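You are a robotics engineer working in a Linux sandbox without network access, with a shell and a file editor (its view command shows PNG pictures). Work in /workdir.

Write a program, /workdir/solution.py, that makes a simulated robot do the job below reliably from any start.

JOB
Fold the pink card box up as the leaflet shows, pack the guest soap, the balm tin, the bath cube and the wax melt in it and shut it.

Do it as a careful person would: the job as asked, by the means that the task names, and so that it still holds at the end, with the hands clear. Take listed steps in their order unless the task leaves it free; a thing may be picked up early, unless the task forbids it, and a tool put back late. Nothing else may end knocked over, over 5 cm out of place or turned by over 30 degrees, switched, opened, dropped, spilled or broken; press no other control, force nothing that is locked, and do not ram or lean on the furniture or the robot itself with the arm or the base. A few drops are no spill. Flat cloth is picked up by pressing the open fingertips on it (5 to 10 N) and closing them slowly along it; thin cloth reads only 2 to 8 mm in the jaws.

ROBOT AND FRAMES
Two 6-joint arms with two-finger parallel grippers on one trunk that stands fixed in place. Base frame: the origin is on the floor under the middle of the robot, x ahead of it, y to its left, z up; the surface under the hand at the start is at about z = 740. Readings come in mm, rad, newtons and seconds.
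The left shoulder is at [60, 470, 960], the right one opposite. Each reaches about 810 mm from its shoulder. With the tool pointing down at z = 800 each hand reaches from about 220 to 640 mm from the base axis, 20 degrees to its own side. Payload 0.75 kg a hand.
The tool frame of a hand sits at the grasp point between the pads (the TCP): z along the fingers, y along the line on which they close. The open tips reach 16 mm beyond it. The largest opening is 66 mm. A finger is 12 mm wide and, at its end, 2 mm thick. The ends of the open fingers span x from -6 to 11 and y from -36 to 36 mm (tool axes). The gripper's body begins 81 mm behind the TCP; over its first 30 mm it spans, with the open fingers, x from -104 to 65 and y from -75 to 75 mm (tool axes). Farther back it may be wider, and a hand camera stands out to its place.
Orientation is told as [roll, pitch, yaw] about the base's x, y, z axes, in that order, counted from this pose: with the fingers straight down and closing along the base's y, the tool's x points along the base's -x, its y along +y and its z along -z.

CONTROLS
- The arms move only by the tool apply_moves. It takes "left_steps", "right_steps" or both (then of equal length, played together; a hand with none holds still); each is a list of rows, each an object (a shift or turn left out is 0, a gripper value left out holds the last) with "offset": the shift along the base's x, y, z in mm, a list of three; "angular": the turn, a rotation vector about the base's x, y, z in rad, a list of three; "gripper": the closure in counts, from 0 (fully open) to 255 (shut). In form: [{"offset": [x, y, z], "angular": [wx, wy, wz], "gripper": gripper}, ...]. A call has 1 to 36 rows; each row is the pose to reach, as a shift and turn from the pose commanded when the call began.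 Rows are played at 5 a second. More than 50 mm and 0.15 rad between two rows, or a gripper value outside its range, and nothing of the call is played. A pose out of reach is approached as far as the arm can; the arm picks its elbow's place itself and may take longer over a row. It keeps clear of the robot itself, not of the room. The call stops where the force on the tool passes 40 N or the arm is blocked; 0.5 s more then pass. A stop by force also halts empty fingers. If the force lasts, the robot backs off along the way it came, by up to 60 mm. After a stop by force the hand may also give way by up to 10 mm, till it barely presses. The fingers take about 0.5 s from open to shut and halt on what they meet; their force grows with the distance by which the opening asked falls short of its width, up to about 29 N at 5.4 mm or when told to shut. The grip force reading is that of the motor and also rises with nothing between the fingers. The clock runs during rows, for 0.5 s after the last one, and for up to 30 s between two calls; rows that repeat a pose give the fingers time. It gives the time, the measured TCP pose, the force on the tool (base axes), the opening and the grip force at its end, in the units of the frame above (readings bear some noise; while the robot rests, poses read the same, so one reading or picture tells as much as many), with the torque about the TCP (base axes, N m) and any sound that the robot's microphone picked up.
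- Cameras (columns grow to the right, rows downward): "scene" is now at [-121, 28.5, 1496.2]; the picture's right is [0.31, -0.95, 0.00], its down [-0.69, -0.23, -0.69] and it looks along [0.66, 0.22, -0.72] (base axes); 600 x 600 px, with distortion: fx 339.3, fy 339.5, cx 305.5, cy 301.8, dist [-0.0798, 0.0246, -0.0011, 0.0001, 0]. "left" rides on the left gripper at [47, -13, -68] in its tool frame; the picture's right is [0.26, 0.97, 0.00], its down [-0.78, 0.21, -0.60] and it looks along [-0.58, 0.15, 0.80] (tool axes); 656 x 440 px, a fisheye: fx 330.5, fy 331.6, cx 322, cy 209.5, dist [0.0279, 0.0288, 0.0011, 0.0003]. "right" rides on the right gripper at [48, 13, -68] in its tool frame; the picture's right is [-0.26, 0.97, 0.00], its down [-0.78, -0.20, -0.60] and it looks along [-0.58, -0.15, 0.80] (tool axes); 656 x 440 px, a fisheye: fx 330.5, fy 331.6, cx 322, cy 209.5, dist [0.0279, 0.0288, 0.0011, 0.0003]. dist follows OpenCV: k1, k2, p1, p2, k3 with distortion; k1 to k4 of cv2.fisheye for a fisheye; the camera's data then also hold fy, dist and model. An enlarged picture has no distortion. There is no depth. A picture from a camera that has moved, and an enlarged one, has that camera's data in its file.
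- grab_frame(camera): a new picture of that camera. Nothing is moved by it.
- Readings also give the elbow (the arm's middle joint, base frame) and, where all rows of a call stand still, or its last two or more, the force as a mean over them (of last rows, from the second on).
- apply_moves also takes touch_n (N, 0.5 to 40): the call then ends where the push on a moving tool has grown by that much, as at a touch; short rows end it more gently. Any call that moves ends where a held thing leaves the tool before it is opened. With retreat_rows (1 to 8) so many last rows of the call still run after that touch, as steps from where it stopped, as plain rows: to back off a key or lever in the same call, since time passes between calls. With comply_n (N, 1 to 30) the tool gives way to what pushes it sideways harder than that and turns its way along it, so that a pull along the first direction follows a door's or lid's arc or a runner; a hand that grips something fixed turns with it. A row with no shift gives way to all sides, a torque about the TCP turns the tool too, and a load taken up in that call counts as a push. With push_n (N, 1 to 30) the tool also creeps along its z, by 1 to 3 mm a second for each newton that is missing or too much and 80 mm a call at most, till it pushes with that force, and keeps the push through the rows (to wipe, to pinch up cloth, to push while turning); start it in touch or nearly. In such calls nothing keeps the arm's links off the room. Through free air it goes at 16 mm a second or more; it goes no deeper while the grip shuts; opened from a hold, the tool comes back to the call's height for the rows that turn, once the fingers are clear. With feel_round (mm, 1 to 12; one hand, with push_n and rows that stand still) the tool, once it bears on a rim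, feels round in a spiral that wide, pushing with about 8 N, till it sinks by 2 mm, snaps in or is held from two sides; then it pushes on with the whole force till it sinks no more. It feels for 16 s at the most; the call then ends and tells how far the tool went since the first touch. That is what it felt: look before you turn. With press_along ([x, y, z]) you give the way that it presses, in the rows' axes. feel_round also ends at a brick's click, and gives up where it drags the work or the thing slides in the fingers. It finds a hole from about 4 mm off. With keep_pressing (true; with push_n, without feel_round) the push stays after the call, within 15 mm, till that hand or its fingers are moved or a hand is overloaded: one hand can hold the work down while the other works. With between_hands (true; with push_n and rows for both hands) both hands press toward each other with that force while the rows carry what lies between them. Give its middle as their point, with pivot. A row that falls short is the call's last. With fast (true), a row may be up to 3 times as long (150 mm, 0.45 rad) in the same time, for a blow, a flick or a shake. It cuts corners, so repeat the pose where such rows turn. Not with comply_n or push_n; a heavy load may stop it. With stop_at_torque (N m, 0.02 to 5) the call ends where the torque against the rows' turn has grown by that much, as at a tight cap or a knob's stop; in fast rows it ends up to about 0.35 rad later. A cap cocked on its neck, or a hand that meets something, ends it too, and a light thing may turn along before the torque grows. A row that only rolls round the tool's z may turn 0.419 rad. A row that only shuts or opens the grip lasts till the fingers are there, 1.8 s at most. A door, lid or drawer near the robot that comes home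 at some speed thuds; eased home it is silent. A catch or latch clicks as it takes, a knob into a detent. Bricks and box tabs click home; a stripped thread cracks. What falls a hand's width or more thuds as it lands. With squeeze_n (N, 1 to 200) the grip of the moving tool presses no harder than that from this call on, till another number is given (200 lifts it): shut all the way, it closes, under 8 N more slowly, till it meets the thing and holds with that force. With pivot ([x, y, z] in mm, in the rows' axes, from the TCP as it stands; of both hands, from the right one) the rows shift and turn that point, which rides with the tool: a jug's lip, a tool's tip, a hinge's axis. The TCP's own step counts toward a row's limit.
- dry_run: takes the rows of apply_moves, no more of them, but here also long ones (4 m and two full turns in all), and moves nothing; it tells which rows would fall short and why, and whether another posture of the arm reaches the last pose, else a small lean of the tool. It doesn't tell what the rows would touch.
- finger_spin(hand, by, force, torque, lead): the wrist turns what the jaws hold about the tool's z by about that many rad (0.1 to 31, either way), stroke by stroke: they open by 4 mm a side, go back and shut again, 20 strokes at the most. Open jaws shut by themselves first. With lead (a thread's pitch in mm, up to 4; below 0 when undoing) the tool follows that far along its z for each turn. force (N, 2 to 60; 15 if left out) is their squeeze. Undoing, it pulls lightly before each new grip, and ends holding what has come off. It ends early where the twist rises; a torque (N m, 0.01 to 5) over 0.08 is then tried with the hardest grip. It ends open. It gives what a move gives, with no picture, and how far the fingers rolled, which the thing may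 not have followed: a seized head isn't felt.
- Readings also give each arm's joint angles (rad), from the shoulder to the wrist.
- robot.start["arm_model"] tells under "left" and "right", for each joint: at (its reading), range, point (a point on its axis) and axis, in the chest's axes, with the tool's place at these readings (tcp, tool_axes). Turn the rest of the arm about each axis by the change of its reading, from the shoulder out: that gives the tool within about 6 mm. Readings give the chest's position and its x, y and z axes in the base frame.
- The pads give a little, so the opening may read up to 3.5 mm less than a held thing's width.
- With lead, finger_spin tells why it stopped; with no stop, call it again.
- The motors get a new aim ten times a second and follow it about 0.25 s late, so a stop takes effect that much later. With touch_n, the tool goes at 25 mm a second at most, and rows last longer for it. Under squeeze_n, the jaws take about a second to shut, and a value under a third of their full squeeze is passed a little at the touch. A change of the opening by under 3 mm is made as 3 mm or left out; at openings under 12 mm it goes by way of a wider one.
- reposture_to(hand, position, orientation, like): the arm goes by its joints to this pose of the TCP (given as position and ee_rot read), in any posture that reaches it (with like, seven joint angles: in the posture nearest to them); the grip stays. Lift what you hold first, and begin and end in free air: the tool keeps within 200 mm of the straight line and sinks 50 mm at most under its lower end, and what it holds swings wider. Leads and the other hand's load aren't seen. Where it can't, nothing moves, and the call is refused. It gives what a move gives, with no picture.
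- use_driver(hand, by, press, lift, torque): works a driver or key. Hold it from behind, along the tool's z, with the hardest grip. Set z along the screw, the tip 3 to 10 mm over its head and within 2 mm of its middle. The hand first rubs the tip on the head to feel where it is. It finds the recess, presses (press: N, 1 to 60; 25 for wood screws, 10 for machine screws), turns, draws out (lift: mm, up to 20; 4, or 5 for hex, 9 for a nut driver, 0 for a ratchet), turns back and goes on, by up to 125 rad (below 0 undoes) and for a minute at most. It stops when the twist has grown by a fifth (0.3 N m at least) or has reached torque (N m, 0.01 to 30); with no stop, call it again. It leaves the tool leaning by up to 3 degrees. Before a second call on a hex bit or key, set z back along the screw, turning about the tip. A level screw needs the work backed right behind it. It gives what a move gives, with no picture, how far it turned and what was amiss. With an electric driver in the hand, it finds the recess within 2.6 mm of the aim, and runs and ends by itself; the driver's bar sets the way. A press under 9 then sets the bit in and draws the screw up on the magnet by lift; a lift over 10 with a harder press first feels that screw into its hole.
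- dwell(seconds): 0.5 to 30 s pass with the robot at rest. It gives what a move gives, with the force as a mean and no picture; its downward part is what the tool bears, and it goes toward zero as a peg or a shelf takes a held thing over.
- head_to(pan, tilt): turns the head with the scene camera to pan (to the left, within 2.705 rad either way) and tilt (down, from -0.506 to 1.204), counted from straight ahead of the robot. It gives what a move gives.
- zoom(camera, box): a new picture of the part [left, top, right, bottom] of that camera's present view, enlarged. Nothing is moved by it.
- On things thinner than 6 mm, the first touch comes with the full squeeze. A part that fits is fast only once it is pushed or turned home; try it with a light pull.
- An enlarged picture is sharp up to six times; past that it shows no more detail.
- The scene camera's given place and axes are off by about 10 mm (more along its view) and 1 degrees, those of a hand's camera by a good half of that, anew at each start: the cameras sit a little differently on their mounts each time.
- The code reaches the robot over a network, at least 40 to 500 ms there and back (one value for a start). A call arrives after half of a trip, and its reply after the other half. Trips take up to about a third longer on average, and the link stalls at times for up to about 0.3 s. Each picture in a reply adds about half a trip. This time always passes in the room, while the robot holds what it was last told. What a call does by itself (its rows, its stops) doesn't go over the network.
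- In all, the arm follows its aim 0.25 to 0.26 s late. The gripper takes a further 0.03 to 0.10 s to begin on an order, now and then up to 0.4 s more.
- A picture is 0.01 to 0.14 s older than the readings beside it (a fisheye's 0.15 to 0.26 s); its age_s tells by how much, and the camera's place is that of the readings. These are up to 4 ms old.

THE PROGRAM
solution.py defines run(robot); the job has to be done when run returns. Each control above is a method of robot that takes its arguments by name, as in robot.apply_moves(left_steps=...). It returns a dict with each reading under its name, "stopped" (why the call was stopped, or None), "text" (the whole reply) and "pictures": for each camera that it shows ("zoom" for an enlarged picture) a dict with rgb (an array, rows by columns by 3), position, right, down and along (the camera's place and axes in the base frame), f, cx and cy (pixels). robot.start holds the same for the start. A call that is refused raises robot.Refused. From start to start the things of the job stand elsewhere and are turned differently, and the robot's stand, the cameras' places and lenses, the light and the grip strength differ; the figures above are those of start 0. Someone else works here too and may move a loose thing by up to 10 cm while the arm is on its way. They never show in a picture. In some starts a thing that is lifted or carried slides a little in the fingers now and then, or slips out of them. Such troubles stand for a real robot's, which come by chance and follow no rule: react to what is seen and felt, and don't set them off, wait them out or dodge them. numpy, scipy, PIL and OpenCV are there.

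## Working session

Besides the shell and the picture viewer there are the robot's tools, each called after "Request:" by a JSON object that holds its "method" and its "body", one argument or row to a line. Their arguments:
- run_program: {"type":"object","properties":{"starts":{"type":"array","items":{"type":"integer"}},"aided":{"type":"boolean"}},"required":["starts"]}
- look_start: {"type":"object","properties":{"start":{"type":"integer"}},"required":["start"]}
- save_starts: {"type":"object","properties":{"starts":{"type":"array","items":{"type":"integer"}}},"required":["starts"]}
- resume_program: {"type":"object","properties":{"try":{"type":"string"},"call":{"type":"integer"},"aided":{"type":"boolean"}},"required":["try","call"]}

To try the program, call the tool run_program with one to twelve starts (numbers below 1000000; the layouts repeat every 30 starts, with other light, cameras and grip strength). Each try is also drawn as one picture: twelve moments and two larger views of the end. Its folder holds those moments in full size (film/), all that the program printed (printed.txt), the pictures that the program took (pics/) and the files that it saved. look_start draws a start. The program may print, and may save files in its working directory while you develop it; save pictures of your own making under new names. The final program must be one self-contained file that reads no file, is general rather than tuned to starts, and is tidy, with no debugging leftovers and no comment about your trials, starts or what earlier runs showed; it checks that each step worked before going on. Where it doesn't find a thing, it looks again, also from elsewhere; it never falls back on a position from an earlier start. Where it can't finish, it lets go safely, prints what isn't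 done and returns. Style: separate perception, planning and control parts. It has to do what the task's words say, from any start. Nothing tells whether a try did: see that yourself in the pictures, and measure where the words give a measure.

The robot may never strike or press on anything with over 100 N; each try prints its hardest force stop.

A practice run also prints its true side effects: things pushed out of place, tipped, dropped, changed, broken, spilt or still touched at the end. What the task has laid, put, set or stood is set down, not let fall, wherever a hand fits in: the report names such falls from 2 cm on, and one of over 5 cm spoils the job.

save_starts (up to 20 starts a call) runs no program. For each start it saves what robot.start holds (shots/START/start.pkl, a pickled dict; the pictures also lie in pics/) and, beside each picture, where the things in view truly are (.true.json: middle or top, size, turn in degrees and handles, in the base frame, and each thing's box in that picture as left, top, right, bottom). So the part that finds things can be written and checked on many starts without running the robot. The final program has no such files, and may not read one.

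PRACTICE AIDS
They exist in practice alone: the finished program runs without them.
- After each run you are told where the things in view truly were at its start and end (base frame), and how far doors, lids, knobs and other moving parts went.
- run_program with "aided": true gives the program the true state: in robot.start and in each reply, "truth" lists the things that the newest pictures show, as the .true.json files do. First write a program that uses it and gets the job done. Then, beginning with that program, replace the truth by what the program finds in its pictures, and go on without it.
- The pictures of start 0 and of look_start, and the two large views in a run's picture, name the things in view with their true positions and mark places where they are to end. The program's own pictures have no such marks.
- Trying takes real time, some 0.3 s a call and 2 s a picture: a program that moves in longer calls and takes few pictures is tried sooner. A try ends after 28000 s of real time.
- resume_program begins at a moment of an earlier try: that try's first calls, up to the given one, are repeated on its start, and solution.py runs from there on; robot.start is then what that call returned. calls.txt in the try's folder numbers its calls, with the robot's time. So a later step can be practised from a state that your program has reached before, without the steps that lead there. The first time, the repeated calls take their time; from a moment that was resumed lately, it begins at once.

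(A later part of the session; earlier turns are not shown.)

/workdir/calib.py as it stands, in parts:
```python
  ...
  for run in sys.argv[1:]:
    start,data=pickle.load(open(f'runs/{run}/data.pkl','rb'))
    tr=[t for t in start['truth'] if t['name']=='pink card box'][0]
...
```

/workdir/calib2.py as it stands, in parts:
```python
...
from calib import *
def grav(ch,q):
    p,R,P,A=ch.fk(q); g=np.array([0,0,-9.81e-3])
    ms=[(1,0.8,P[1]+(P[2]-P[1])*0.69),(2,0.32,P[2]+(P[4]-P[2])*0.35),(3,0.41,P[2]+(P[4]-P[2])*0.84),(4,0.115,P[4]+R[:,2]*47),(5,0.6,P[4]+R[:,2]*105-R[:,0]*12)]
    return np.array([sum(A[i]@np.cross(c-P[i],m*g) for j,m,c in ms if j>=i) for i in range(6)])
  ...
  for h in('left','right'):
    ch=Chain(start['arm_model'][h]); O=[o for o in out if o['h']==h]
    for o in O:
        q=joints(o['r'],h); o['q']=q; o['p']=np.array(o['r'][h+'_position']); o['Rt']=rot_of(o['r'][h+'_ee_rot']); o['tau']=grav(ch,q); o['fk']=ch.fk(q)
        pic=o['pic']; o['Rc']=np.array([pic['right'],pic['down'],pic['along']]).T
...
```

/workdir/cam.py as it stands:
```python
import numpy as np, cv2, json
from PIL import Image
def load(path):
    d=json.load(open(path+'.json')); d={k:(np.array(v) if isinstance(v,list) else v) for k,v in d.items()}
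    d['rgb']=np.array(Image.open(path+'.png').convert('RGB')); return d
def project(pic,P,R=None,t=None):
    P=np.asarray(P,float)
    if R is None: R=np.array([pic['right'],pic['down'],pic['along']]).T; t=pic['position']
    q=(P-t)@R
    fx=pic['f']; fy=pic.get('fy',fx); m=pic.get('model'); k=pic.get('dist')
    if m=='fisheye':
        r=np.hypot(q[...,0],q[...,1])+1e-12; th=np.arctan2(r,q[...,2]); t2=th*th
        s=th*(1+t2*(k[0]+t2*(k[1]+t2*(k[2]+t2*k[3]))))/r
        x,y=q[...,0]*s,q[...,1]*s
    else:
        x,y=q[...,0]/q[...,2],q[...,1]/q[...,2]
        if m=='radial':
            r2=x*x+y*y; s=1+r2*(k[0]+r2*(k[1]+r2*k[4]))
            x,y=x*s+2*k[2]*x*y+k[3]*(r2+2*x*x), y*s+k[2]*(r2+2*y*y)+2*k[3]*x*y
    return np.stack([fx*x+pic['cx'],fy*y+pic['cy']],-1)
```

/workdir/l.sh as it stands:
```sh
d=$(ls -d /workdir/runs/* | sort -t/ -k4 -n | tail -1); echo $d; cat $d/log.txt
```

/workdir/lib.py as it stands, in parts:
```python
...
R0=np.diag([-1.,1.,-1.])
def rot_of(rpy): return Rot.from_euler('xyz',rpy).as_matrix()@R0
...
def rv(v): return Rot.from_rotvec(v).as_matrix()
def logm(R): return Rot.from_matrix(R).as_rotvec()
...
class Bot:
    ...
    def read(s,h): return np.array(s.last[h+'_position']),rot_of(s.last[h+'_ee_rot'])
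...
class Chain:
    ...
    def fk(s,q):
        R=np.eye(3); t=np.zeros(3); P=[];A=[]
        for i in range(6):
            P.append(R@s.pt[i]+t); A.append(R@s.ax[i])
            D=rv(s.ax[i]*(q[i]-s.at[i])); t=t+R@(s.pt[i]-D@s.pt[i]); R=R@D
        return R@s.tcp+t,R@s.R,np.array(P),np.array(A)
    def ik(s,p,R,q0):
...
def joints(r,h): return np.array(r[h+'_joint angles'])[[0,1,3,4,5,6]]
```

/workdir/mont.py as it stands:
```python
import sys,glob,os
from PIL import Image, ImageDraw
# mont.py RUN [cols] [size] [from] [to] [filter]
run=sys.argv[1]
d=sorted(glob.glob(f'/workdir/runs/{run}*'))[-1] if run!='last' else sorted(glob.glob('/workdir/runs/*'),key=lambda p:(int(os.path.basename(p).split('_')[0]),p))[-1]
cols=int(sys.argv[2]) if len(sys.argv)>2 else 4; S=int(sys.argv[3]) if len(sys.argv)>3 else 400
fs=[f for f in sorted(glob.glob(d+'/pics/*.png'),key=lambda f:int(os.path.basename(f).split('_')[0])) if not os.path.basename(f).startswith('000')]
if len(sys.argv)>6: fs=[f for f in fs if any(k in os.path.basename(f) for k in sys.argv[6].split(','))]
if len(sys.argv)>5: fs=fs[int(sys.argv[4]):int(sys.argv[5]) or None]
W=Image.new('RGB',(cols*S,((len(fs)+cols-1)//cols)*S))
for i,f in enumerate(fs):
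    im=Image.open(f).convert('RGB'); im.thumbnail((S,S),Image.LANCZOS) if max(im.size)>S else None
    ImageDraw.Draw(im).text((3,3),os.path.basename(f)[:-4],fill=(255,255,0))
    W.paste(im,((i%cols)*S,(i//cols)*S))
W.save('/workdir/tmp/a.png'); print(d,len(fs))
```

```bash
cd /workdir && cat > fr.py <<'EOF'
import pickle,sys
from calib import *
src=open('calib2.py').read(); exec(src[src.index('def grav'):src.index('for run')])
for run in ['008_start0','008_start3']:
  start,data=pickle.load(open(f'runs/{run}/data.pkl','rb'))
  for h in('left','right'):
    ch=Chain(start['arm_model'][h]); D=[r for k,r in data if k==h]; rows=[]
    Rs=rot_of(start[h+'_ee_rot'])
    for a,r in zip(D[:-1],D[1:]):
        q=joints(r,h); p,R=r['cmd']; p0,Q0=a['cmd']; R=R@Rs.T@R0; Q0=Q0@Rs.T@R0
        qc,e=ch.ik(p,R,q); qb,_=ch.ik(p+(p0-p)*.1,rv(logm(Q0@R.T)*.1)@R,q)
        p1,R1,P,A=ch.fk(q); Ji=np.linalg.inv(np.r_[np.cross(A,p1-P).T,A.T])
        rows.append(((q-qc)*1000,np.clip((qc-qb)/0.005,-1,1),grav(ch,q),Ji*1000,R1))
    def f(x): return np.concatenate([(e-Ji@np.r_[x[:3],R1@x[3:6]*.001]-x[6:12]*s-x[12:18]*t) for e,s,t,Ji,R1 in rows]+[x*.01])
    s=least_squares(f,np.zeros(18),loss='soft_l1',f_scale=2)
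    print(run,h,start[h+'_position'],start[h+'_ee_rot'],'\n dp',s.x[:3],'dr',s.x[3:6],'fric',s.x[6:12],'grav',s.x[12:],'\n med',np.median(np.abs(s.fun[:-18].reshape(-1,6)),0),'rms',np.std(s.fun[:-18].reshape(-1,6),0))
EOF
python3 fr.py
```

```text
008_start0 left [348.8, 350.3, 1059.0] [0.009, 0.018, -0.002] 
 dp [0.11 0.35 6.8 ] dr [-2.23  1.21 -0.38] fric [ -2.87 -13.36  -6.38  -1.29  -0.15  -4.32] grav [-0.    3.47  1.43 10.57 -0.05  9.62] 
 med [1.54 1.57 3.2  2.09 3.09 1.71] rms [2.   6.63 7.25 2.87 4.06 3.65]
008_start0 right [349.3, -38.1, 1030.2] [-0.019, 0.014, 0.007] 
 dp [ 0.29 -0.86 12.23] dr [-2.51 -2.8  -6.29] fric [ -1.66 -13.47  -8.39  -1.14  -2.04  -5.68] grav [  0.     2.84   2.79  12.38   7.73 -38.59] 
 med [2.06 2.86 3.21 1.62 2.16 2.33] rms [2.87 4.85 5.1  2.96 4.44 3.93]
008_start3 left [452.0, 372.1, 992.7] [0.005, 0.021, 0.0] 
 dp [-0.42  0.78  9.92] dr [1.48 2.04 1.93] fric [ -4.9  -10.49  -4.46  -2.81  -2.29  -5.41] grav [-0.    4.1  -0.97  4.19 -0.99  1.11] 
 med [1.92 5.11 5.7  1.85 3.9  1.72] rms [ 2.02  8.16 11.86  2.53  7.18  3.02]
008_start3 right [287.4, -5.6, 1049.0] [-0.021, 0.01, 0.007] 
 dp [ 0.24 -0.31 10.31] dr [-2.06  1.23 -7.34] fric [ -3.68 -10.78  -7.7   -2.17   0.03  -5.24] grav [-0.    1.93  3.66 10.84 -7.32 65.57] 
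 med [1.76 2.71 2.51 1.64 1.37 1.58] rms [2.82 4.46 5.68 2.97 3.93 3.41]
```

```bash
cd /workdir
cat > core.py <<'EOF'
import numpy as np, cv2
UP=np.array([0.,0.,1.])
DOWNWARD=np.diag([-1.,1.,-1.])
HANDS=('left','right')
def unit(v):
    v=np.asarray(v,float); return v/np.linalg.norm(v)
def turn(v): return cv2.Rodrigues(np.asarray(v,float))[0]
def turn_vector(R):
    w=0.5*np.array([R[2,1]-R[1,2],R[0,2]-R[2,0],R[1,0]-R[0,1]]); s=np.linalg.norm(w)
    a=np.arctan2(s,0.5*(np.trace(R)-1))
    if a>3.0: return cv2.Rodrigues(R)[0].ravel()
    return w*(a/s) if s>1e-12 else w
def yaw_turn(a): return turn([0,0,a])
def cross(a,b): return np.array([a[1]*b[2]-a[2]*b[1],a[2]*b[0]-a[0]*b[2],a[0]*b[1]-a[1]*b[0]])
def tool(z,y):
    z=unit(z); y=np.asarray(y,float); y=unit(y-z*(y@z)); return np.array([cross(y,z),y,z]).T
JOINTS=[0,1,3,4,5,6]
class Chain:
    def __init__(s,m,chest):
        s.at=np.array(m['at'])[JOINTS]; s.limits=np.array(m['range'])[JOINTS]
        s.points=np.array(m['point'])[JOINTS]+chest; s.axes=np.array([unit(a) for a in np.array(m['axis'])[JOINTS]])
        s.tcp=np.array(m['tcp'])+chest; U,_,V=np.linalg.svd(np.array(m['tool_axes']).T); s.R=U@V
    def forward(s,q):
        R=np.eye(3); t=np.zeros(3); P=np.empty((6,3)); A=np.empty((6,3))
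        for i in range(6):
            P[i]=R@s.points[i]+t; A[i]=R@s.axes[i]
            R=R@turn(s.axes[i]*(q[i]-s.at[i])); t=P[i]-R@s.points[i]
        return R@s.tcp+t,R@s.R,P,A
    def inverse(s,p,R,q):
        for _ in range(40):
            p1,R1,P,A=s.forward(q); e=np.r_[p-p1,200*turn_vector(R@R1.T)]
            if np.linalg.norm(e)<0.05: break
            J=np.r_[np.cross(A,p1-P).T,200*A.T]
            d=np.linalg.solve(J.T@J+30*np.eye(6),J.T@e); d*=min(1,0.4/np.abs(d).max())
            q=np.clip(q+d,s.limits[:,0]+.03,s.limits[:,1]-.03)
        return q,np.linalg.norm(e)
    def gravity(s,q):
        p,R,P,A=s.forward(q)
        parts=[(1,0.8,P[1]+(P[2]-P[1])*0.69),(2,0.32,P[2]+(P[4]-P[2])*0.35),(3,0.41,P[2]+(P[4]-P[2])*0.84),(5,0.715,P[4]+R[:,2]*96-R[:,0]*10)]
        return np.array([-9.81e-3*sum(m*cross(A[i],c-P[i])[2] for j,m,c in parts if j>=i) for i in range(6)])
BASE_PIVOT=np.array([400.,0,800])
LAG=np.array([2.5,10.5,6,1.5,1,4])*1e-3
SAG=np.array([0,3,2,9,3,0])*1e-3
class Arm:
    """calib: 0-5 joint offsets (0.01 rad), 6-11 camera mount, 12-17 base"""
    def __init__(s,name,start):
        s.name=name; s.chain=Chain(start['arm_model'][name],np.array([0,0,960.]))
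        s.calib=np.zeros(18); s.update(start)
        s.aim=s.q.copy(); s.way=np.zeros(6)
        s.sent=(s.chain.forward(s.q-SAG*s.chain.gravity(s.q))[0],DOWNWARD); s.grip=0
    def update(s,r):
        s.q=np.array(r[s.name+'_joint angles'])[JOINTS]
        rpy=r[s.name+'_ee_rot']; R=turn([0,0,rpy[2]])@turn([0,rpy[1],0])@turn([rpy[0],0,0])@DOWNWARD
        s.q=s.chain.inverse(np.array(r[s.name+'_position']),R,s.q)[0] if abs(s.q[4])>0.2 and s.q[2]>0.3 else s.q
        s.force=np.array(r[s.name+'_contact_force']); s.width=r[s.name+'_width']
    def true_pose(s,q=None,c=None):
        c=s.calib if c is None else c
        p,R=s.chain.forward((s.q if q is None else q)+c[:6]*.01)[:2]; B=turn(c[12:15]*.01)
        return B@(p-BASE_PIVOT)+BASE_PIVOT+c[15:18],B@R
    def joints_for(s,p,R,q):
        c=s.calib; B=turn(c[12:15]*.01)
        q,e=s.chain.inverse(B.T@(p-c[15:18]-BASE_PIVOT)+BASE_PIVOT,B.T@R,q+c[:6]*.01)
        return q-c[:6]*.01,e
    def camera(s,pic,q,c=None):
        c=s.calib if c is None else c
        p0,R0=s.chain.forward(q)[:2]; p,R=s.true_pose(q,c)
        axes=np.array([pic['right'],pic['down'],pic['along']]).T
        return R@turn(c[6:9]*.01)@R0.T@axes, p+R@(R0.T@(pic['position']-p0)+c[9:12])
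_log=None
def log(*a):
    global _log
    if _log is None: _log=open('log.txt','w'); np.set_printoptions(suppress=True,precision=1,linewidth=200)
    print(*a,file=_log,flush=True)
class Motion:
    def __init__(s,robot):
        s.robot=robot; s.arms={h:Arm(h,robot.start) for h in HANDS}; s.reply=robot.start
    def goal(s,h):
        a=s.arms[h]; return a.true_pose(a.aim)
    def move(s,step=30,turn_step=0.12,hold=0,boost=1.0,**kw):
        paths={h:kw.pop(h) for h in HANDS if h in kw}
        n=max(len(p) for p in paths.values()); poses={h:[] for h in paths}; prev={h:s.goal(h) for h in paths}
        for i in range(n):
            W={h:paths[h][min(i,len(paths[h])-1)] for h in paths}
            k=max(1,*(int(np.ceil(max(np.linalg.norm(W[h][0]-prev[h][0])/step,np.linalg.norm(turn_vector(W[h][1]@prev[h][1].T))/turn_step))) for h in paths))
            for h in paths:
                p,R=np.asarray(W[h][0],float),W[h][1]; g=W[h][2] if len(W[h])>2 else None
                d=turn_vector(R@prev[h][1].T)
                poses[h]+=[(prev[h][0]+(p-prev[h][0])*j/k,turn(d*j/k)@prev[h][1],g) for j in range(1,k+1)]
                prev[h]=(p,R)
        rows={}
        for h in paths:
            a=s.arms[h]; rows[h]=[]; worst=0; was=a.aim
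            for p,R,g in poses[h]:
                q,e=a.joints_for(p,R,a.aim); worst=max(worst,e)
                a.way=np.clip(a.way+(q-a.aim)/0.002,-1,1); a.aim=q
                rows[h].append((*a.chain.forward(q+boost*LAG*a.way-SAG*a.chain.gravity(q))[:2],g,q))
            if worst>2: log('  !! reach',h,round(worst,1),a.aim*57.3)
            rows[h]+=[rows[h][-1]]*hold
        return s.play(rows,**kw)
    def play(s,rows,**kw):
        for h in rows:
            pass
        full={h:[] for h in rows}; prev={h:s.arms[h].sent for h in rows}
        for i in range(len(next(iter(rows.values())))):
            k=max(1,*(int(np.ceil(max(np.linalg.norm(rows[h][i][0]-prev[h][0])/49,np.linalg.norm(turn_vector(rows[h][i][1]@prev[h][1].T))/0.148))) for h in rows))
            for h in rows:
                p,R,g,q=rows[h][i]; d=turn_vector(R@prev[h][1].T)
                full[h]+=[(prev[h][0]+(p-prev[h][0])*j/k,turn(d*j/k)@prev[h][1],g) for j in range(1,k+1)]; prev[h]=(p,R)
        for i in range(0,len(next(iter(full.values()))),36):
            args={}
            for h in full:
                a=s.arms[h]; args[h+'_steps']=[]
                for p,R,g in full[h][i:i+36]:
                    row={'offset':(p-a.sent[0]).tolist(),'angular':turn_vector(R@a.sent[1].T).tolist()}
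                    if g is not None: row['gripper']=a.grip=int(g)
                    args[h+'_steps'].append(row)
                a.sent=(p,R)
            s.note(s.robot.apply_moves(**args,**kw))
            if s.reply['stopped']:
                log('  !! STOPPED',s.reply['stopped'])
                for h in full:
                    a=s.arms[h]; a.aim=a.q.copy(); a.way[:]=0; a.sent=a.chain.forward(a.q-SAG*a.chain.gravity(a.q))[:2]
                return False
        return True
    def note(s,r):
        s.reply=r
        for a in s.arms.values(): a.update(r)
        for l in r['text'].split('\n'):
            if not l.startswith(('left','right','time_s','chest','head pan')): log('  text:',l[:200])
EOF
cat > calib3.py <<'EOF'
import pickle,sys,numpy as np
from scipy.optimize import least_squares
from core import *
np.set_printoptions(suppress=True,linewidth=170,precision=2)
SIG=np.array([1,1,1,2.5,2.5,3, 1,1,1,4,4,4, .4,.4,.4,3,3,3])
for run in sys.argv[1:]:
  start,out,P,N=pickle.load(open(f'tmp/fit_{run}.pkl','rb')); res={}
  for h in HANDS:
    a=Arm(h,start); O=[o for o in out if o['h']==h]
    for o in O:
        a.update(o['r']); o['q']=a.q.copy(); o['W']=np.linalg.cholesky(np.linalg.inv(np.linalg.inv(o['H'])+np.diag([.01]*3+[.1]*3))).T
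    def err(x,o):
        R,t=a.camera(o['pic'],o['q'],x); return np.r_[turn_vector(R@o['R'].T)*100,t-o['t']]
    def fit(O): return least_squares(lambda x:np.concatenate([x/SIG]+[o['W']@err(x,o) for o in O]),np.zeros(18),loss='soft_l1').x
    x=fit(O); res[h]=x; print(h,x,np.sqrt(np.mean([err(x,o)**2 for o in O],0)))
    for n in(4,6,8,12):
        y=fit(O[:n]); print('  ',n,np.sqrt(np.mean([(a.true_pose(o['q'],x)[0]-a.true_pose(o['q'],y)[0])**2 for o in O],0)),(x-y)[5])
  pickle.dump(res,open(f'tmp/cal_{run.split("start")[1]}.pkl','wb'))
EOF
python3 calib3.py 008_start0 008_start3
```

```text
left [ 1.18  0.23  0.02 -2.33 -1.51  8.58  0.81 -0.95 -0.46  2.01  7.79 -0.63 -0.07  0.01 -0.15 -0.58  1.11  1.34] [0.11 0.23 0.12 0.39 0.3  0.56]
   4 [0.16 0.19 0.81] 0.03229656986968621
   6 [0.12 0.11 0.17] 0.029171987224787088
   8 [0.18 0.14 0.18] -0.03801178702084229
   12 [0.16 0.08 0.18] -0.06559966399366957
right [ 0.31 -0.36  0.35 -2.77  1.07 -0.54 -0.03  0.11 -0.12 -2.58  1.97 -3.83 -0.1   0.32 -0.09  0.12  4.35 -1.71] [0.12 0.39 0.14 0.95 0.72 0.84]
   4 [0.13 0.21 0.47] 0.043210846440356
   6 [0.08 0.07 0.69] 0.07445665714794492
   8 [0.08 0.14 0.64] -0.01783157290739168
   12 [0.06 0.21 0.34] 0.061602968709231765
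left [-1.01 -0.32  0.41  2.89 -1.04 -4.84  0.15 -0.57  0.36  6.33 -2.54 -7.65 -0.46  0.26  0.37 -2.76  0.23  1.92] [0.13 0.21 0.16 0.61 0.55 0.65]
   4 [0.26 0.32 0.94] -0.1531671593724795
   6 [0.32 0.06 0.31] 0.07245740034383807
   8 [0.07 0.08 0.11] 0.09505942110076937
   12 [0.04 0.09 0.03] 0.07625698793572067
right [ 0.34 -0.33 -0.71  0.25  1.99 -2.28  1.2  -0.84 -0.18  0.51  0.19 -1.86  0.08  0.63  0.24  1.53 -0.65 -3.56] [0.16 0.4  0.11 0.79 0.44 0.64]
   4 [0.37 0.24 1.85] -0.10482587063309134
   6 [0.16 0.12 0.91] 0.04363553824306443
   8 [0.09 0.1  0.19] 0.002687727952292107
   12 [0.07 0.08 0.31] 0.04255849461679739
```

```bash
cd /workdir && cat > exp.py <<'EOF'
import sys,pickle; sys.path.insert(0,'/workdir')
from core import *
from cam import project
rad=np.radians
class Exp:
    def __init__(s,robot,cal=0):
        s.r=robot; s.m=Motion(robot); s.arms=s.m.arms
        for h,x in pickle.load(open(f'/workdir/tmp/cal_{cal}.pkl','rb')).items(): s.arms[h].calib=x
        s.sc=pickle.load(open(f'/workdir/shots/{cal}/start.pkl','rb'))['pictures']['scene']
        s.ang={}; s.C=np.array([493,-20,740.]); s.Q=yaw_turn(rad(9)); s.truth(robot.start)
    def truth(s,r):
        o=[]
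        for t in r.get('truth',[]):
            if 'now' in t:
                s.ang[t['name'][14:]]=t['now']
                if abs(t['now'])>0.3: o.append(f"{t['name'][14:]}={t['now']:.0f}")
            elif t['name']=='pink card box':
                s.C=np.array(t['centre'][:2]+[740.]); s.Q=yaw_turn(rad(t['yaw']+180)); o.append(f"BOX{t['centre']},{(t['yaw']+360)%360-180},t{t['tilt']}")
        return ' '.join(o)
    def W(s,x,y,z=0): return s.C+s.Q@[x,y,z]
    def zoom(s,p=(0,-20,20),half=70):
        u,v=project(s.sc,s.W(*p)); log('   ',s.truth(s.r.zoom(camera='scene',box=[int(u-half),int(v-half),int(u+half),int(v+half)])))
    def grab(s,h): log('   ',s.truth(s.r.grab_frame(camera=h)))
    def T(s,z,y): return tool(s.Q@np.array(z,float),s.Q@np.array(y,float))
    def at(s,p,R,g=None,side=0): return (s.W(*p)-16*R[:,2]-side*R[:,1],R,g)
    def tip(s,h,side=0):
        p,R=s.arms[h].true_pose(); return s.Q.T@(p+16*R[:,2]+side*R[:,1]-s.C)
    def sh(s,tag,h,side=0): log(tag,h[0],s.tip(h,side),'F',s.Q.T@s.arms[h].force,'w',s.arms[h].width)
    def move(s,**k): return s.m.move(**k)
EOF
cat > solution.py <<'EOF'
import sys; sys.path.insert(0,'/workdir')
from exp import *
def run(robot):
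    e=Exp(robot); at=e.at
    RL=e.T([0.1,-0.55,-0.8],[1,0.2,0])
    e.move(left=[at((0,30,80),RL,255),at((0,30,15),RL)],hold=2); e.sh('air','left')
    e.move(left=[at((0,30,-10),RL)],hold=2); e.sh('down','left'); e.zoom()
    for al in (10,25,40):
        a=rad(al); RR=e.T([np.sin(a),0,-np.cos(a)],[1,0,0])
        A=lambda x,z,g=0: at((x,-10,z),RR,g,-33)
        e.move(right=[A(-156,70),A(-156,10)],hold=2); e.sh('air','right',-33)
        e.move(right=[A(-156,-1.5)],hold=2); e.sh('down','right',-33)
        for x in (-150,-146,-142,-139):
            e.move(right=[A(x,-1.5)],hold=1); e.sh(x,'right',-33)
        e.grab('right')
        for z in (3,7,12,18):
            e.move(right=[A(-139+z*z/102,z)],hold=1); e.sh(z,'right',-33)
        e.grab('right')
        if e.ang['right side']>5: break
    e.move(right=[A(-160,70)])
    e.zoom()
EOF
```

```text
(no output)
```

Request:
{"method": "run_program", "body": {
  "starts": [0],
  "aided": true
}}

```text
start 0: the program ran to its end; ended at 57 s after 41 calls; force stops 0; side effects: treat box is still touched; picture: runs/009_start0/film.png
truly, at the start (base frame, mm): pink card box middle [493.0, -20.0, 741.0], turned -171.0 degrees; guest soap middle [393.0, 302.0, 757.0], turned -89.0 degrees; pink card box inside top [493.0, -22.0, 743.0], turned -171.0 degrees; balm tin middle [460.0, 276.0, 755.0], turned -93.0 degrees; bath cube middle [528.0, 303.0, 758.0], turned -100.0 degrees; wax melt middle [594.0, 279.0, 755.0], turned -87.0 degrees; pink card box right side middle [372.0, -40.0, 741.0], turned to 0.0 degrees (shut 90.0, open 0.0); pink card box right front ear middle [355.0, 67.0, 741.0], turned to -0.0 degrees (shut 90.0, open 0.0); pink card box right back ear middle [390.0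, -145.0, 741.0], turned to 0.0 degrees (shut 90.0, open 0.0); pink card box front wall middle [476.0, 86.0, 741.0], turned to -0.0 degrees (shut 90.0, open 0.0); pink card box back wall middle [510.0, -126.0, 741.0], turned to -0.0 degrees (shut 90.0, open 0.0); pink card box wall top middle [471.0, 114.0, 741.0], turned to -0.0 degrees (shut 90.0, open 0.0); treat tray middle [492.0, 281.0, 745.0], turned -93.0 degrees; pink card box inner wall middle [467.0, 142.0, 741.0], turned to -0.0 degrees (shut 90.0, open 0.0); pink card box right lid wing middle [417.0, -248.0, 741.0], turned to 0.0 degrees (shut 90.0, open 0.0); pink card box lid middle [527.0, -227.0, 741.0], turned to 0.0 degrees (shut 90.0, open 0.0)
truly, at the end (base frame, mm): pink card box middle [505.0, -25.0, 741.0], turned -171.0 degrees; guest soap middle [393.0, 302.0, 757.0], turned -89.0 degrees; pink card box inside top [505.0, -27.0, 743.0], turned -171.0 degrees; balm tin middle [460.0, 276.0, 755.0], turned -93.0 degrees; bath cube middle [528.0, 303.0, 758.0], turned -100.0 degrees; wax melt middle [594.0, 279.0, 755.0], turned -87.0 degrees; pink card box front wall middle [488.0, 81.0, 742.0], turned to 0.0 degrees (shut 90.0, open 0.0); pink card box wall top middle [483.0, 109.0, 742.0], turned to -0.0 degrees (shut 90.0, open 0.0); pink card box right side middle [384.0, -45.0, 741.0], turned to 0.0 degrees (shut 90.0, open 0.0); pink card box inner wall middle [479.0, 137.0, 742.0], turned to -0.0 degrees (shut 90.0, open 0.0); pink card box left side middle [626.0, -6.0, 742.0], turned to 0.1 degrees (shut 90.0, open 0.0); pink card box right front ear middle [367.0, 61.0, 742.0], turned to 0.1 degrees (shut 90.0, open 0.0); pink card box right back ear middle [401.0, -150.0, 742.0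], turned to 0.1 degrees (shut 90.0, open 0.0); pink card box back wall middle [522.0, -131.0, 741.0], turned to 0.0 degrees (shut 90.0, open 0.0); pink card box left back ear middle [642.0, -111.0, 742.0], turned to 0.2 degrees (shut 90.0, open 0.0); pink card box right lid wing middle [428.0, -253.0, 742.0], turned to 0.0 degrees (shut 90.0, open 0.0)
truly, parts that move: pink card box right side turns from 90 (shut) to 0 (open) degrees: 0 at the start, 0 to 1.2 on the way, 0 at the end; pink card box right front ear turns from 90 (shut) to 0 (open) degrees: -0 at the start, -0 to 0.1 on the way, 0.1 at the end; pink card box right back ear turns from 90 (shut) to 0 (open) degrees: 0 at the start, 0 to 0.1 on the way, 0.1 at the end; pink card box front wall turns from 90 (shut) to 0 (open) degrees: -0 at the start, -0 to -0 on the way, 0 at the end; pink card box back wall turns from 90 (shut) to 0 (open) degrees: -0 at the start, -0 to -0 on the way, 0 at the end; pink card box wall top turns from 90 (shut) to 0 (open) degrees: -0 at the start, -0 to -0 on the way, -0 at the end; pink card box inner wall turns from 90 (shut) to 0 (open) degrees: -0 at the start, -0 to -0 on the way, -0 at the end; pink card box right lid wing turns from 90 (shut) to 0 (open) degrees: 0 at the start, 0 to 0 on the way, 0 at the end
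```

```bash
cd /workdir && sh l.sh; python3 mont.py last 4 400
```

```text
/workdir/runs/009_start0
air l [-0.6 28.5 17.3] F [-7.2  7.2  4.1] w 0.0
down l [ 4.3 21.7  8.5] F [-8.1  8.8 14. ] w 0.0
    BOX[499.0, -26.0, 741.0],9.0,t0
air r [-155.1   -9.8   10.5] F [1.1 0.8 2.8] w 66.0
down r [-155.2   -9.8   -0.8] F [0.5 0.1 5.4] w 66.0
-150 r [-153.2   -8.9   -0.7] F [-9.2 -7.4  4.3] w 66.0
-146 r [-150.8   -7.1   -0.7] F [-11.1  -8.7   7.1] w 66.0
-142 r [-147.9   -6.1   -0.6] F [-10.2  -6.9   6. ] w 66.0
-139 r [-146.8   -5.7   -0.6] F [-14.  -11.1   8.5] w 66.0
    BOX[500.0, -27.0, 741.0],9.0,t0
3 r [-146.9   -5.2   -0.6] F [-0.3  2.9 -3.4] w 66.0
7 r [-146.7   -5.6   -0.1] F [ 4.6  7.  -6.3] w 66.0
12 r [-140.2  -10.3    6.5] F [-0.2 -0.2 -4.8] w 66.0
18 r [-137.6  -11.    13.7] F [-0.7 -0.5 -5.1] w 66.0
    BOX[501.0, -27.0, 741.0],9.0,t0 right side=1
air r [-155.1  -10.9    6.9] F [ 0.  -1.8  2.8] w 66.0
down r [-156.   -11.1   -0.4] F [-4.4 -4.6  9.3] w 66.0
-150 r [-153.2   -8.8   -0.1] F [-8.3 -8.2  6.3] w 66.0
-146 r [-150.4   -6.8   -0.2] F [-10.1  -8.9   8. ] w 66.0
-142 r [-147.2   -5.5    0.1] F [-10.7  -8.1   8.5] w 66.0
-139 r [-146.8   -5.3    0.1] F [-14.6 -11.1  10.9] w 66.0
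    BOX[501.0, -27.0, 741.0],9.0,t0 right side=1
3 r [-146.4   -4.8    0. ] F [ 1.9  8.4 -5.9] w 66.0
7 r [-146.1   -4.7    0.4] F [-0.2  6.1 -7.3] w 66.0
12 r [-137.5  -10.8    8.6] F [ 1.9  1.  -5. ] w 66.0
18 r [-137.4  -11.7   13.5] F [-1.8 -0.8 -5. ] w 66.0
    BOX[502.0, -27.0, 741.0],9.0,t0 right side=1
  !! reach right 95.9 [ 65.2  37.2 101.8 -65.   35.1 173.6]
air r [-150.5  -23.5   12.2] F [-1.7 -3.3  2.7] w 66.0
  !! reach right 103.9 [ 65.2  38.8 101.5 -66.8  34.6 173.6]
down r [-150.7  -24.9    3.4] F [-4.7 -4.5  7.1] w 66.0
  !! reach right 100.1 [ 64.5  39.2 100.7 -66.5  34.4 173.6]
-150 r [-149.3  -23.3    3.1] F [ -9.3 -10.3  10.5] w 66.0
  !! reach right 97.6 [ 64.1  39.5 100.  -66.2  34.2 173.6]
-146 r [-146.9  -21.2    2.9] F [-10.6  -8.9  10.8] w 66.0
  !! reach right 95.0 [ 63.7  39.8  99.4 -65.9  34.1 173.6]
-142 r [-144.9  -20.4    3.1] F [-13.6  -9.9  13.4] w 66.0
  !! reach right 93.1 [ 63.3  40.   99.  -65.7  34.  173.6]
-139 r [-143.1  -19.3    3. ] F [-11.8  -7.1  14.2] w 66.0
    BOX[504.0, -26.0, 741.0],9.0,t0
  !! reach right 88.2 [ 63.1  39.6  98.6 -64.7  34.2 173.6]
3 r [-145.1  -19.7    3.1] F [-8.1 -5.1 -0.4] w 66.0
  !! reach right 85.2 [ 63.1  39.1  98.6 -64.   34.4 173.6]
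7 r [-144.   -19.2    4.5] F [-3.7  2.6 -3.4] w 66.0
  !! reach right 81.3 [ 63.   38.4  98.5 -63.2  34.6 173.6]
12 r [-136.2  -23.7   10.4] F [-0.8 -0.3 -5.3] w 66.0
  !! reach right 76.1 [ 62.8  37.7  98.3 -62.1  34.9 173.6]
18 r [-134.4  -22.6   15.6] F [-0.1 -0.6 -4.9] w 66.0
    BOX[505.0, -25.0, 741.0],9.0,t0
  !! reach right 54.8 [ 65.4  29.3 101.3 -55.5  39.2 173.6]
    BOX[505.0, -25.0, 741.0],9.0,t0
/workdir/runs/009_start0 8
```

View /workdir/tmp/a.png

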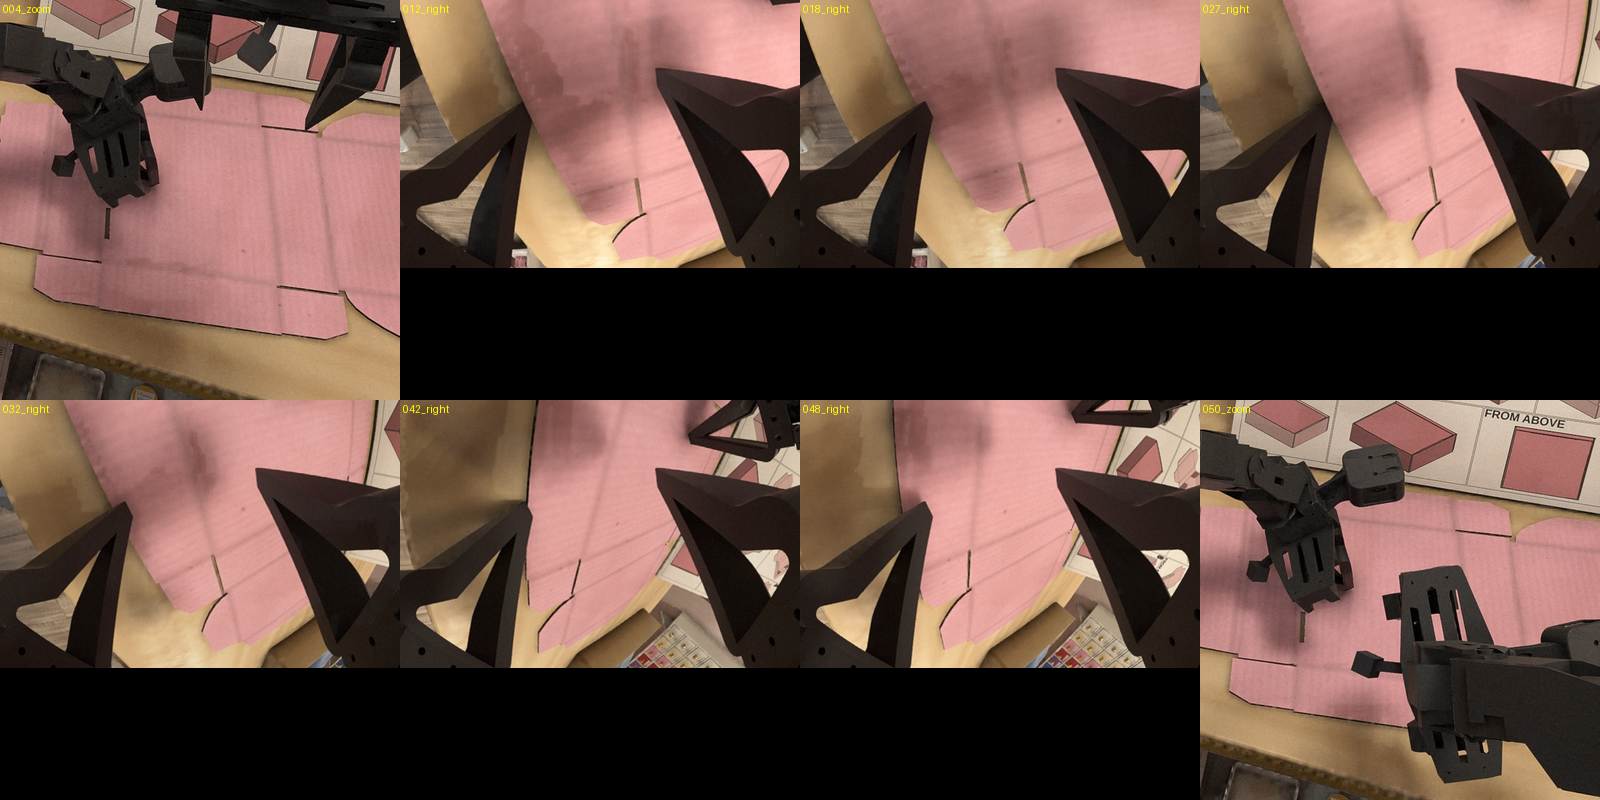

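```bash
cd /workdir && cat > fr.py <<'EOF'
import pickle,sys
from calib import *
src=open('calib2.py').read(); exec(src[src.index('def grav'):src.index('for run')])
for run in ['008_start0','008_start3']:
  start,data=pickle.load(open(f'runs/{run}/data.pkl','rb'))
  for h in('left','right'):
    ch=Chain(start['arm_model'][h]); D=[r for k,r in data if k==h]; rows=[]
    Rs=rot_of(start[h+'_ee_rot'])
    for a,r in zip(D[:-1],D[1:]):
        q=joints(r,h); p,R=r['cmd']; R=R@Rs.T@R0
        qc,e=ch.ik(p,R,q)
        p1,R1,P,A=ch.fk(q); J=np.r_[np.cross(A,p1-P).T,A.T]; Ji=np.linalg.inv(J)
        tau=J.T@np.r_[np.array(r[h+'_contact_force'])*1e-3,r[h+'_moment']]
        rows.append(((q-qc)*1000,tau,grav(ch,q),Ji*1000,R1))
    def f(x): return np.concatenate([(e-Ji@np.r_[x[:3],R1@x[3:6]*.001]-x[6:12]*s-x[12:18]*t) for e,s,t,Ji,R1 in rows]+[x*.01])
    s=least_squares(f,np.zeros(18),loss='soft_l1',f_scale=2)
    print(run,h,' dp',s.x[:3],'dr',s.x[3:6],'\n compl',s.x[6:12],'grav',s.x[12:],'\n rms',np.std(s.fun[:-18].reshape(-1,6),0),'tau',np.std([r[1] for r in rows],0),np.mean([r[1] for r in rows],0))
EOF
python3 fr.py
```

```text
008_start0 left  dp [-0.22  0.54  7.33] dr [-2.28  2.03 -0.5 ] 
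 compl [ 1.56 -8.15  1.8   6.1   0.42 58.13] grav [ 0.    4.03  1.1  11.74 -5.57 49.14] 
 rms [ 3.17 11.9   6.43  3.08  3.92  3.43] tau [0.83 1.   3.22 0.19 2.61 0.08] [-0.01  0.3  -0.31 -0.05 -0.14 -0.01]
008_start0 right  dp [ 0.51 -0.83 11.79] dr [-1.03 -2.7  -6.35] 
 compl [ 0.03 -5.07  2.83  8.19 -0.54 41.19] grav [ -0.     2.01   3.27   8.8    8.96 -47.99] 
 rms [ 3.33 12.12  4.32  3.    4.58  4.76] tau [0.84 1.01 3.03 0.19 2.28 0.11] [-0.17  0.42  0.47  0.05  0.36  0.02]
008_start3 left  dp [-1.36 -0.18  8.65] dr [1.8  2.38 4.12] 
 compl [ 3.72 -3.63  1.22 -2.11  1.09 64.03] grav [-0.    3.47 -0.73  7.71 14.62  6.79] 
 rms [ 4.67  9.62 10.16  3.46  7.04  2.8 ] tau [0.95 0.96 3.06 0.15 2.48 0.09] [-0.47  1.03  1.39  0.04  1.33  0.  ]
008_start3 right  dp [-0.26  0.   10.69] dr [-2.53  1.47 -8.67] 
 compl [-1.54 -4.49  2.65  2.12 -0.07 52.6 ] grav [  0.     1.75   3.6    8.64  -5.16 189.74] 
 rms [ 3.79 10.25  4.93  3.57  3.81  4.11] tau [0.59 0.85 2.91 0.26 1.96 0.08] [-0.02  0.46  0.54  0.06  0.33  0.01]
```

```bash
cd /workdir && cat > fr2.py <<'EOF'
import pickle,re
from core import *
np.set_printoptions(suppress=True,linewidth=170,precision=2)
start=pickle.load(open('shots/0/start.pkl','rb')); Q=yaw_turn(np.radians(9))
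Rs={'left':tool(Q@[0.2,-0.6,-0.8],Q@[1,0.3,0]),'right':tool(Q@[0.6,0.2,-0.8],Q@[0,1,0])}
for h in HANDS:
    a=Arm(h,start); L=[l for l in open('runs/005_start0/log.txt') if f' {h[0]} p' in l]
    V=[[np.array(x.split(),float) for x in re.findall(r'\[([^\]]*)\]',l)] for l in L]
    q,_=a.chain.inverse(V[12][0],Rs[h],a.q); q,_=a.chain.inverse(V[12][0],Rs[h],q); p,R,P,A=a.chain.forward(q); J=np.r_[np.cross(A,p-P).T,A.T]; Jt=np.cross(A,p+16*R[:,2]-P)*1e-3
    print(h,q)
    ref=V[3]
    for v in V[6:25:2]:
        print(np.linalg.solve(J,np.r_[v[1]-ref[1],np.radians(v[2]-ref[2])])*1000,Jt@(v[3]-ref[3]))
EOF
python3 fr2.py
```

```text
left [ 0.76  0.82  1.51  0.86  0.27 -1.13]
[ 0.81 -7.48  2.98  4.58 -5.62 -2.48] [ 0.79 -2.33 -0.36  0.09  0.37 -0.  ]
[  0.7  -18.01   3.44   2.31  -4.83   2.16] [ 0.45 -4.19 -0.67  0.1   0.4  -0.  ]
[  0.5  -26.09   0.83   7.1   -4.16  -1.81] [ 0.4  -6.12 -1.04  0.14  0.49 -0.  ]
[  0.59 -32.89  -4.13   6.85  -3.94   0.91] [ 0.3  -7.65 -1.65  0.19  0.42 -0.  ]
[ -0.33 -40.11 -11.35  -2.26   0.65   8.67] [  0.14 -10.54  -2.79   0.29   0.3   -0.  ]
[  1.49 -26.37 -15.71   9.67  -7.67  -5.26] [ 0.2  -6.07 -2.84  0.28 -0.3  -0.  ]
[  2.76 -13.77 -20.29  10.9  -11.77  -7.6 ] [-0.1  -2.77 -2.52  0.22 -0.68 -0.  ]
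[  3.79  -4.11 -18.83   7.72 -16.06  -6.55] [-0.57 -1.15 -3.11  0.23 -1.25 -0.  ]
[  3.28   2.36 -12.69  10.06 -15.15 -10.82] [-1.04  0.29 -2.24  0.12 -1.21  0.  ]
[  2.37   9.33  -7.63  10.56 -12.2  -12.55] [-0.39  1.55 -1.46  0.09 -0.9   0.  ]
right [ 1.16  0.6   2.02 -1.64  0.4   2.47]
[-0.39 -0.25 -1.33  9.04 -1.26 -9.7 ] [-0.52  0.02  0.18  0.04  0.23  0.  ]
[-0.53  1.85 -3.17  4.78 -1.8  -4.84] [-0.09  0.01  0.16  0.03  0.05  0.  ]
[-0.45 -5.61 -1.64  5.51  0.09 -4.5 ] [ 0.39 -2.09 -0.26 -0.04  0.28  0.  ]
[  0.53 -18.64   2.08   1.46   5.52   0.03] [ 0.18 -5.07  0.94  0.16  1.15  0.  ]
[  2.59 -30.84   3.08   6.4   11.83  -4.56] [ 0.11 -8.31  1.41  0.25  1.95  0.  ]
[  3.49 -13.26  -4.74  -3.09  14.25  10.01] [ 0.14 -4.13  1.1   0.19  0.97  0.  ]
[  1.     1.81 -10.88 -12.12   6.79  14.85] [ 0.17 -0.57 -0.99 -0.17 -0.04 -0.  ]
[ -0.04  14.63 -16.05   4.96   0.74  -3.77] [ 0.13  1.65 -1.38 -0.24 -0.56 -0.  ]
[ -0.98  24.6  -17.63   7.    -1.69  -1.26] [ 0.67  3.37 -1.1  -0.2  -1.14 -0.  ]
[ -1.17  25.26 -19.34   0.07  -1.38   5.98] [ 0.55  3.12 -1.94 -0.34 -1.12 -0.  ]
```

```bash
cd /workdir
cat > solution.py <<'EOF'
import sys; sys.path.insert(0,'/workdir')
from exp import *
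def run(robot):
    e=Exp(robot); at=e.at
    RL=e.T([0.1,-0.55,-0.8],[1,0.2,0])
    e.move(left=[at((0,30,80),RL,255),at((0,30,15),RL)],hold=2)
    e.move(left=[at((-5,40,-14),RL)],hold=2); e.sh('down','left'); e.grab('left')
    a=rad(25); RR=e.T([np.sin(a),0,-np.cos(a)],[1,0,0])
    A=lambda x,z,g=0,w=33: at((x,10,z),RR,g,-w)
    for mode in ('scoop','squeeze','push'):
        e.move(right=[A(-154,50),A(-154,10),A(-154,-1),A(-142,-1)],hold=2); e.sh(mode,'right',-33)
        if mode=='scoop':
            e.move(right=[A(-142+0.7*z,-1+z) for z in range(1,19)],hold=1)
        elif mode=='squeeze':
            e.move(right=[A(-146,0,255)],hold=4,squeeze_n=4); e.sh('sq','right',-e.arms['right'].width/2)
            e.move(right=[A(-146,z,255) for z in range(1,14)],hold=1)
        else:
            e.move(right=[A(-142,z) for z in range(0,18)],push_n=5,press_along=list(e.Q[:,0]))
        e.sh('end','right',-e.arms['right'].width/2); e.sh('end','left'); e.grab('right')
        if e.ang['right side']>5: break
    else: return
    for x,z in((-125,25),(-110,30),(-98,30)):
        e.move(right=[A(x,z)],step=5,hold=1); e.sh(x,'right',-33); e.grab('right')
    e.move(right=[A(-150,30)],step=5,hold=1); e.grab('right')
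    robot.dwell(seconds=20); e.grab('right')
EOF
```

```text
(no output)
```

Request:
{"method": "run_program", "body": {
  "starts": [0],
  "aided": true
}}

```text
start 0: the program ran to its end; ended at 31 s after 13 calls; force stops 0; side effects: treat box is still touched; picture: runs/010_start0/film.png
truly, at the start (base frame, mm): pink card box middle [493.0, -20.0, 741.0], turned -171.0 degrees; guest soap middle [393.0, 302.0, 757.0], turned -89.0 degrees; pink card box inside top [493.0, -22.0, 743.0], turned -171.0 degrees; balm tin middle [460.0, 276.0, 755.0], turned -93.0 degrees; bath cube middle [528.0, 303.0, 758.0], turned -100.0 degrees; wax melt middle [594.0, 279.0, 755.0], turned -87.0 degrees; pink card box right side middle [372.0, -40.0, 741.0], turned to 0.0 degrees (shut 90.0, open 0.0); pink card box right front ear middle [355.0, 67.0, 741.0], turned to -0.0 degrees (shut 90.0, open 0.0); pink card box right back ear middle [390.0, -145.0, 741.0], turned to 0.0 degrees (shut 90.0, open 0.0); pink card box front wall middle [476.0, 86.0, 741.0], turned to -0.0 degrees (shut 90.0, open 0.0); pink card box back wall middle [510.0, -126.0, 741.0], turned to -0.0 degrees (shut 90.0, open 0.0); pink card box wall top middle [471.0, 114.0, 741.0], turned to -0.0 degrees (shut 90.0, open 0.0); treat tray middle [492.0, 281.0, 745.0], turned -93.0 degrees; pink card box inner wall middle [467.0, 142.0, 741.0], turned to -0.0 degrees (shut 90.0, open 0.0); pink card box right lid wing middle [417.0, -248.0, 741.0], turned to 0.0 degrees (shut 90.0, open 0.0); pink card box lid middle [527.0, -227.0, 741.0], turned to 0.0 degrees (shut 90.0, open 0.0)
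truly, at the end (base frame, mm): pink card box middle [502.0, -19.0, 741.0], turned -171.0 degrees; guest soap middle [393.0, 302.0, 757.0], turned -89.0 degrees; pink card box inside top [502.0, -21.0, 743.0], turned -171.0 degrees; balm tin middle [460.0, 276.0, 755.0], turned -93.0 degrees; bath cube middle [528.0, 303.0, 758.0], turned -100.0 degrees; pink card box right side middle [381.0, -39.0, 742.0], turned to 0.8 degrees (shut 90.0, open 0.0); pink card box front wall middle [484.0, 87.0, 741.0], turned to 0.0 degrees (shut 90.0, open 0.0); pink card box wall top middle [480.0, 115.0, 742.0], turned to -0.0 degrees (shut 90.0, open 0.0); pink card box right front ear middle [364.0, 67.0, 742.0], turned to 0.0 degrees (shut 90.0, open 0.0); pink card box inner wall middle [475.0, 143.0, 742.0], turned to -0.0 degrees (shut 90.0, open 0.0); pink card box right back ear middle [399.0, -144.0, 742.0], turned to 0.0 degrees (shut 90.0, open 0.0); pink card box left side middle [622.0, 1.0, 742.0], turned to 0.1 degrees (shut 90.0, open 0.0); pink card box left front ear middle [605.0, 107.0, 742.0], turned to 0.1 degrees (shut 90.0, open 0.0); pink card box back wall middle [519.0, -125.0, 741.0], turned to 0.0 degrees (shut 90.0, open 0.0); pink card box left back ear middle [640.0, -104.0, 742.0], turned to 0.1 degrees (shut 90.0, open 0.0); pink card box right lid wing middle [426.0, -247.0, 742.0], turned to 0.0 degrees (shut 90.0, open 0.0)
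truly, parts that move: pink card box right side turns from 90 (shut) to 0 (open) degrees: 0 at the start, 0 to 2.3 on the way, 0.8 at the end; pink card box right front ear turns from 90 (shut) to 0 (open) degrees: -0 at the start, -0 to -0 on the way, 0 at the end; pink card box right back ear turns from 90 (shut) to 0 (open) degrees: 0 at the start, 0 to 0 on the way, 0 at the end; pink card box front wall turns from 90 (shut) to 0 (open) degrees: -0 at the start, -0 to -0 on the way, 0 at the end; pink card box back wall turns from 90 (shut) to 0 (open) degrees: -0 at the start, -0 to -0 on the way, 0 at the end; pink card box wall top turns from 90 (shut) to 0 (open) degrees: -0 at the start, -0 to -0 on the way, -0 at the end; pink card box inner wall turns from 90 (shut) to 0 (open) degrees: -0 at the start, -0 to -0 on the way, -0 at the end; pink card box right lid wing turns from 90 (shut) to 0 (open) degrees: 0 at the start, 0 to 0 on the way, 0 at the end
```

```bash
cd /workdir && sh l.sh; python3 mont.py last 4 400
```

```text
/workdir/runs/010_start0
down l [ 0.6 29.2  8.4] F [ 0.1 -0.8 14.9] w 0.0
    BOX[494.0, -21.0, 741.0],9.0,t0
scoop r [-147.1   13.4   -0.1] F [-8.3 -7.8  6.3] w 66.0
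end r [-131.4    8.8   12.4] F [-1.5  0.5 -5.6] w 66.0
end l [ 0.3 30.2  8.5] F [-0.4 -0.5 14.4] w 0.0
    BOX[495.0, -22.0, 741.0],9.0,t0 right side=1
squeeze r [-147.2   13.5   -0.1] F [-8.7 -7.1  5.6] w 66.0
sq r [-145.2   13.7    1.2] F [ 0.8  3.9 -2.3] w 45.6
end r [-119.6    7.2   20.6] F [ 0.5  1.4 -4.1] w 0.0
end l [ 3.4 33.   8.5] F [-1.8  0.6 14.1] w 0.0
    BOX[501.0, -20.0, 741.0],10.0,t0 right side=1
push r [-148.8   14.3   -0.1] F [-10.2  -6.6   7.8] w 66.0
end r [-103.9   12.6   24.4] F [-8.7 -8.4  1.3] w 66.0
end l [-0.9 32.4  8.3] F [-1.1  0.7 14.1] w 0.0
    BOX[502.0, -19.0, 741.0],9.0,t0 right side=1
/workdir/runs/010_start0 4
```

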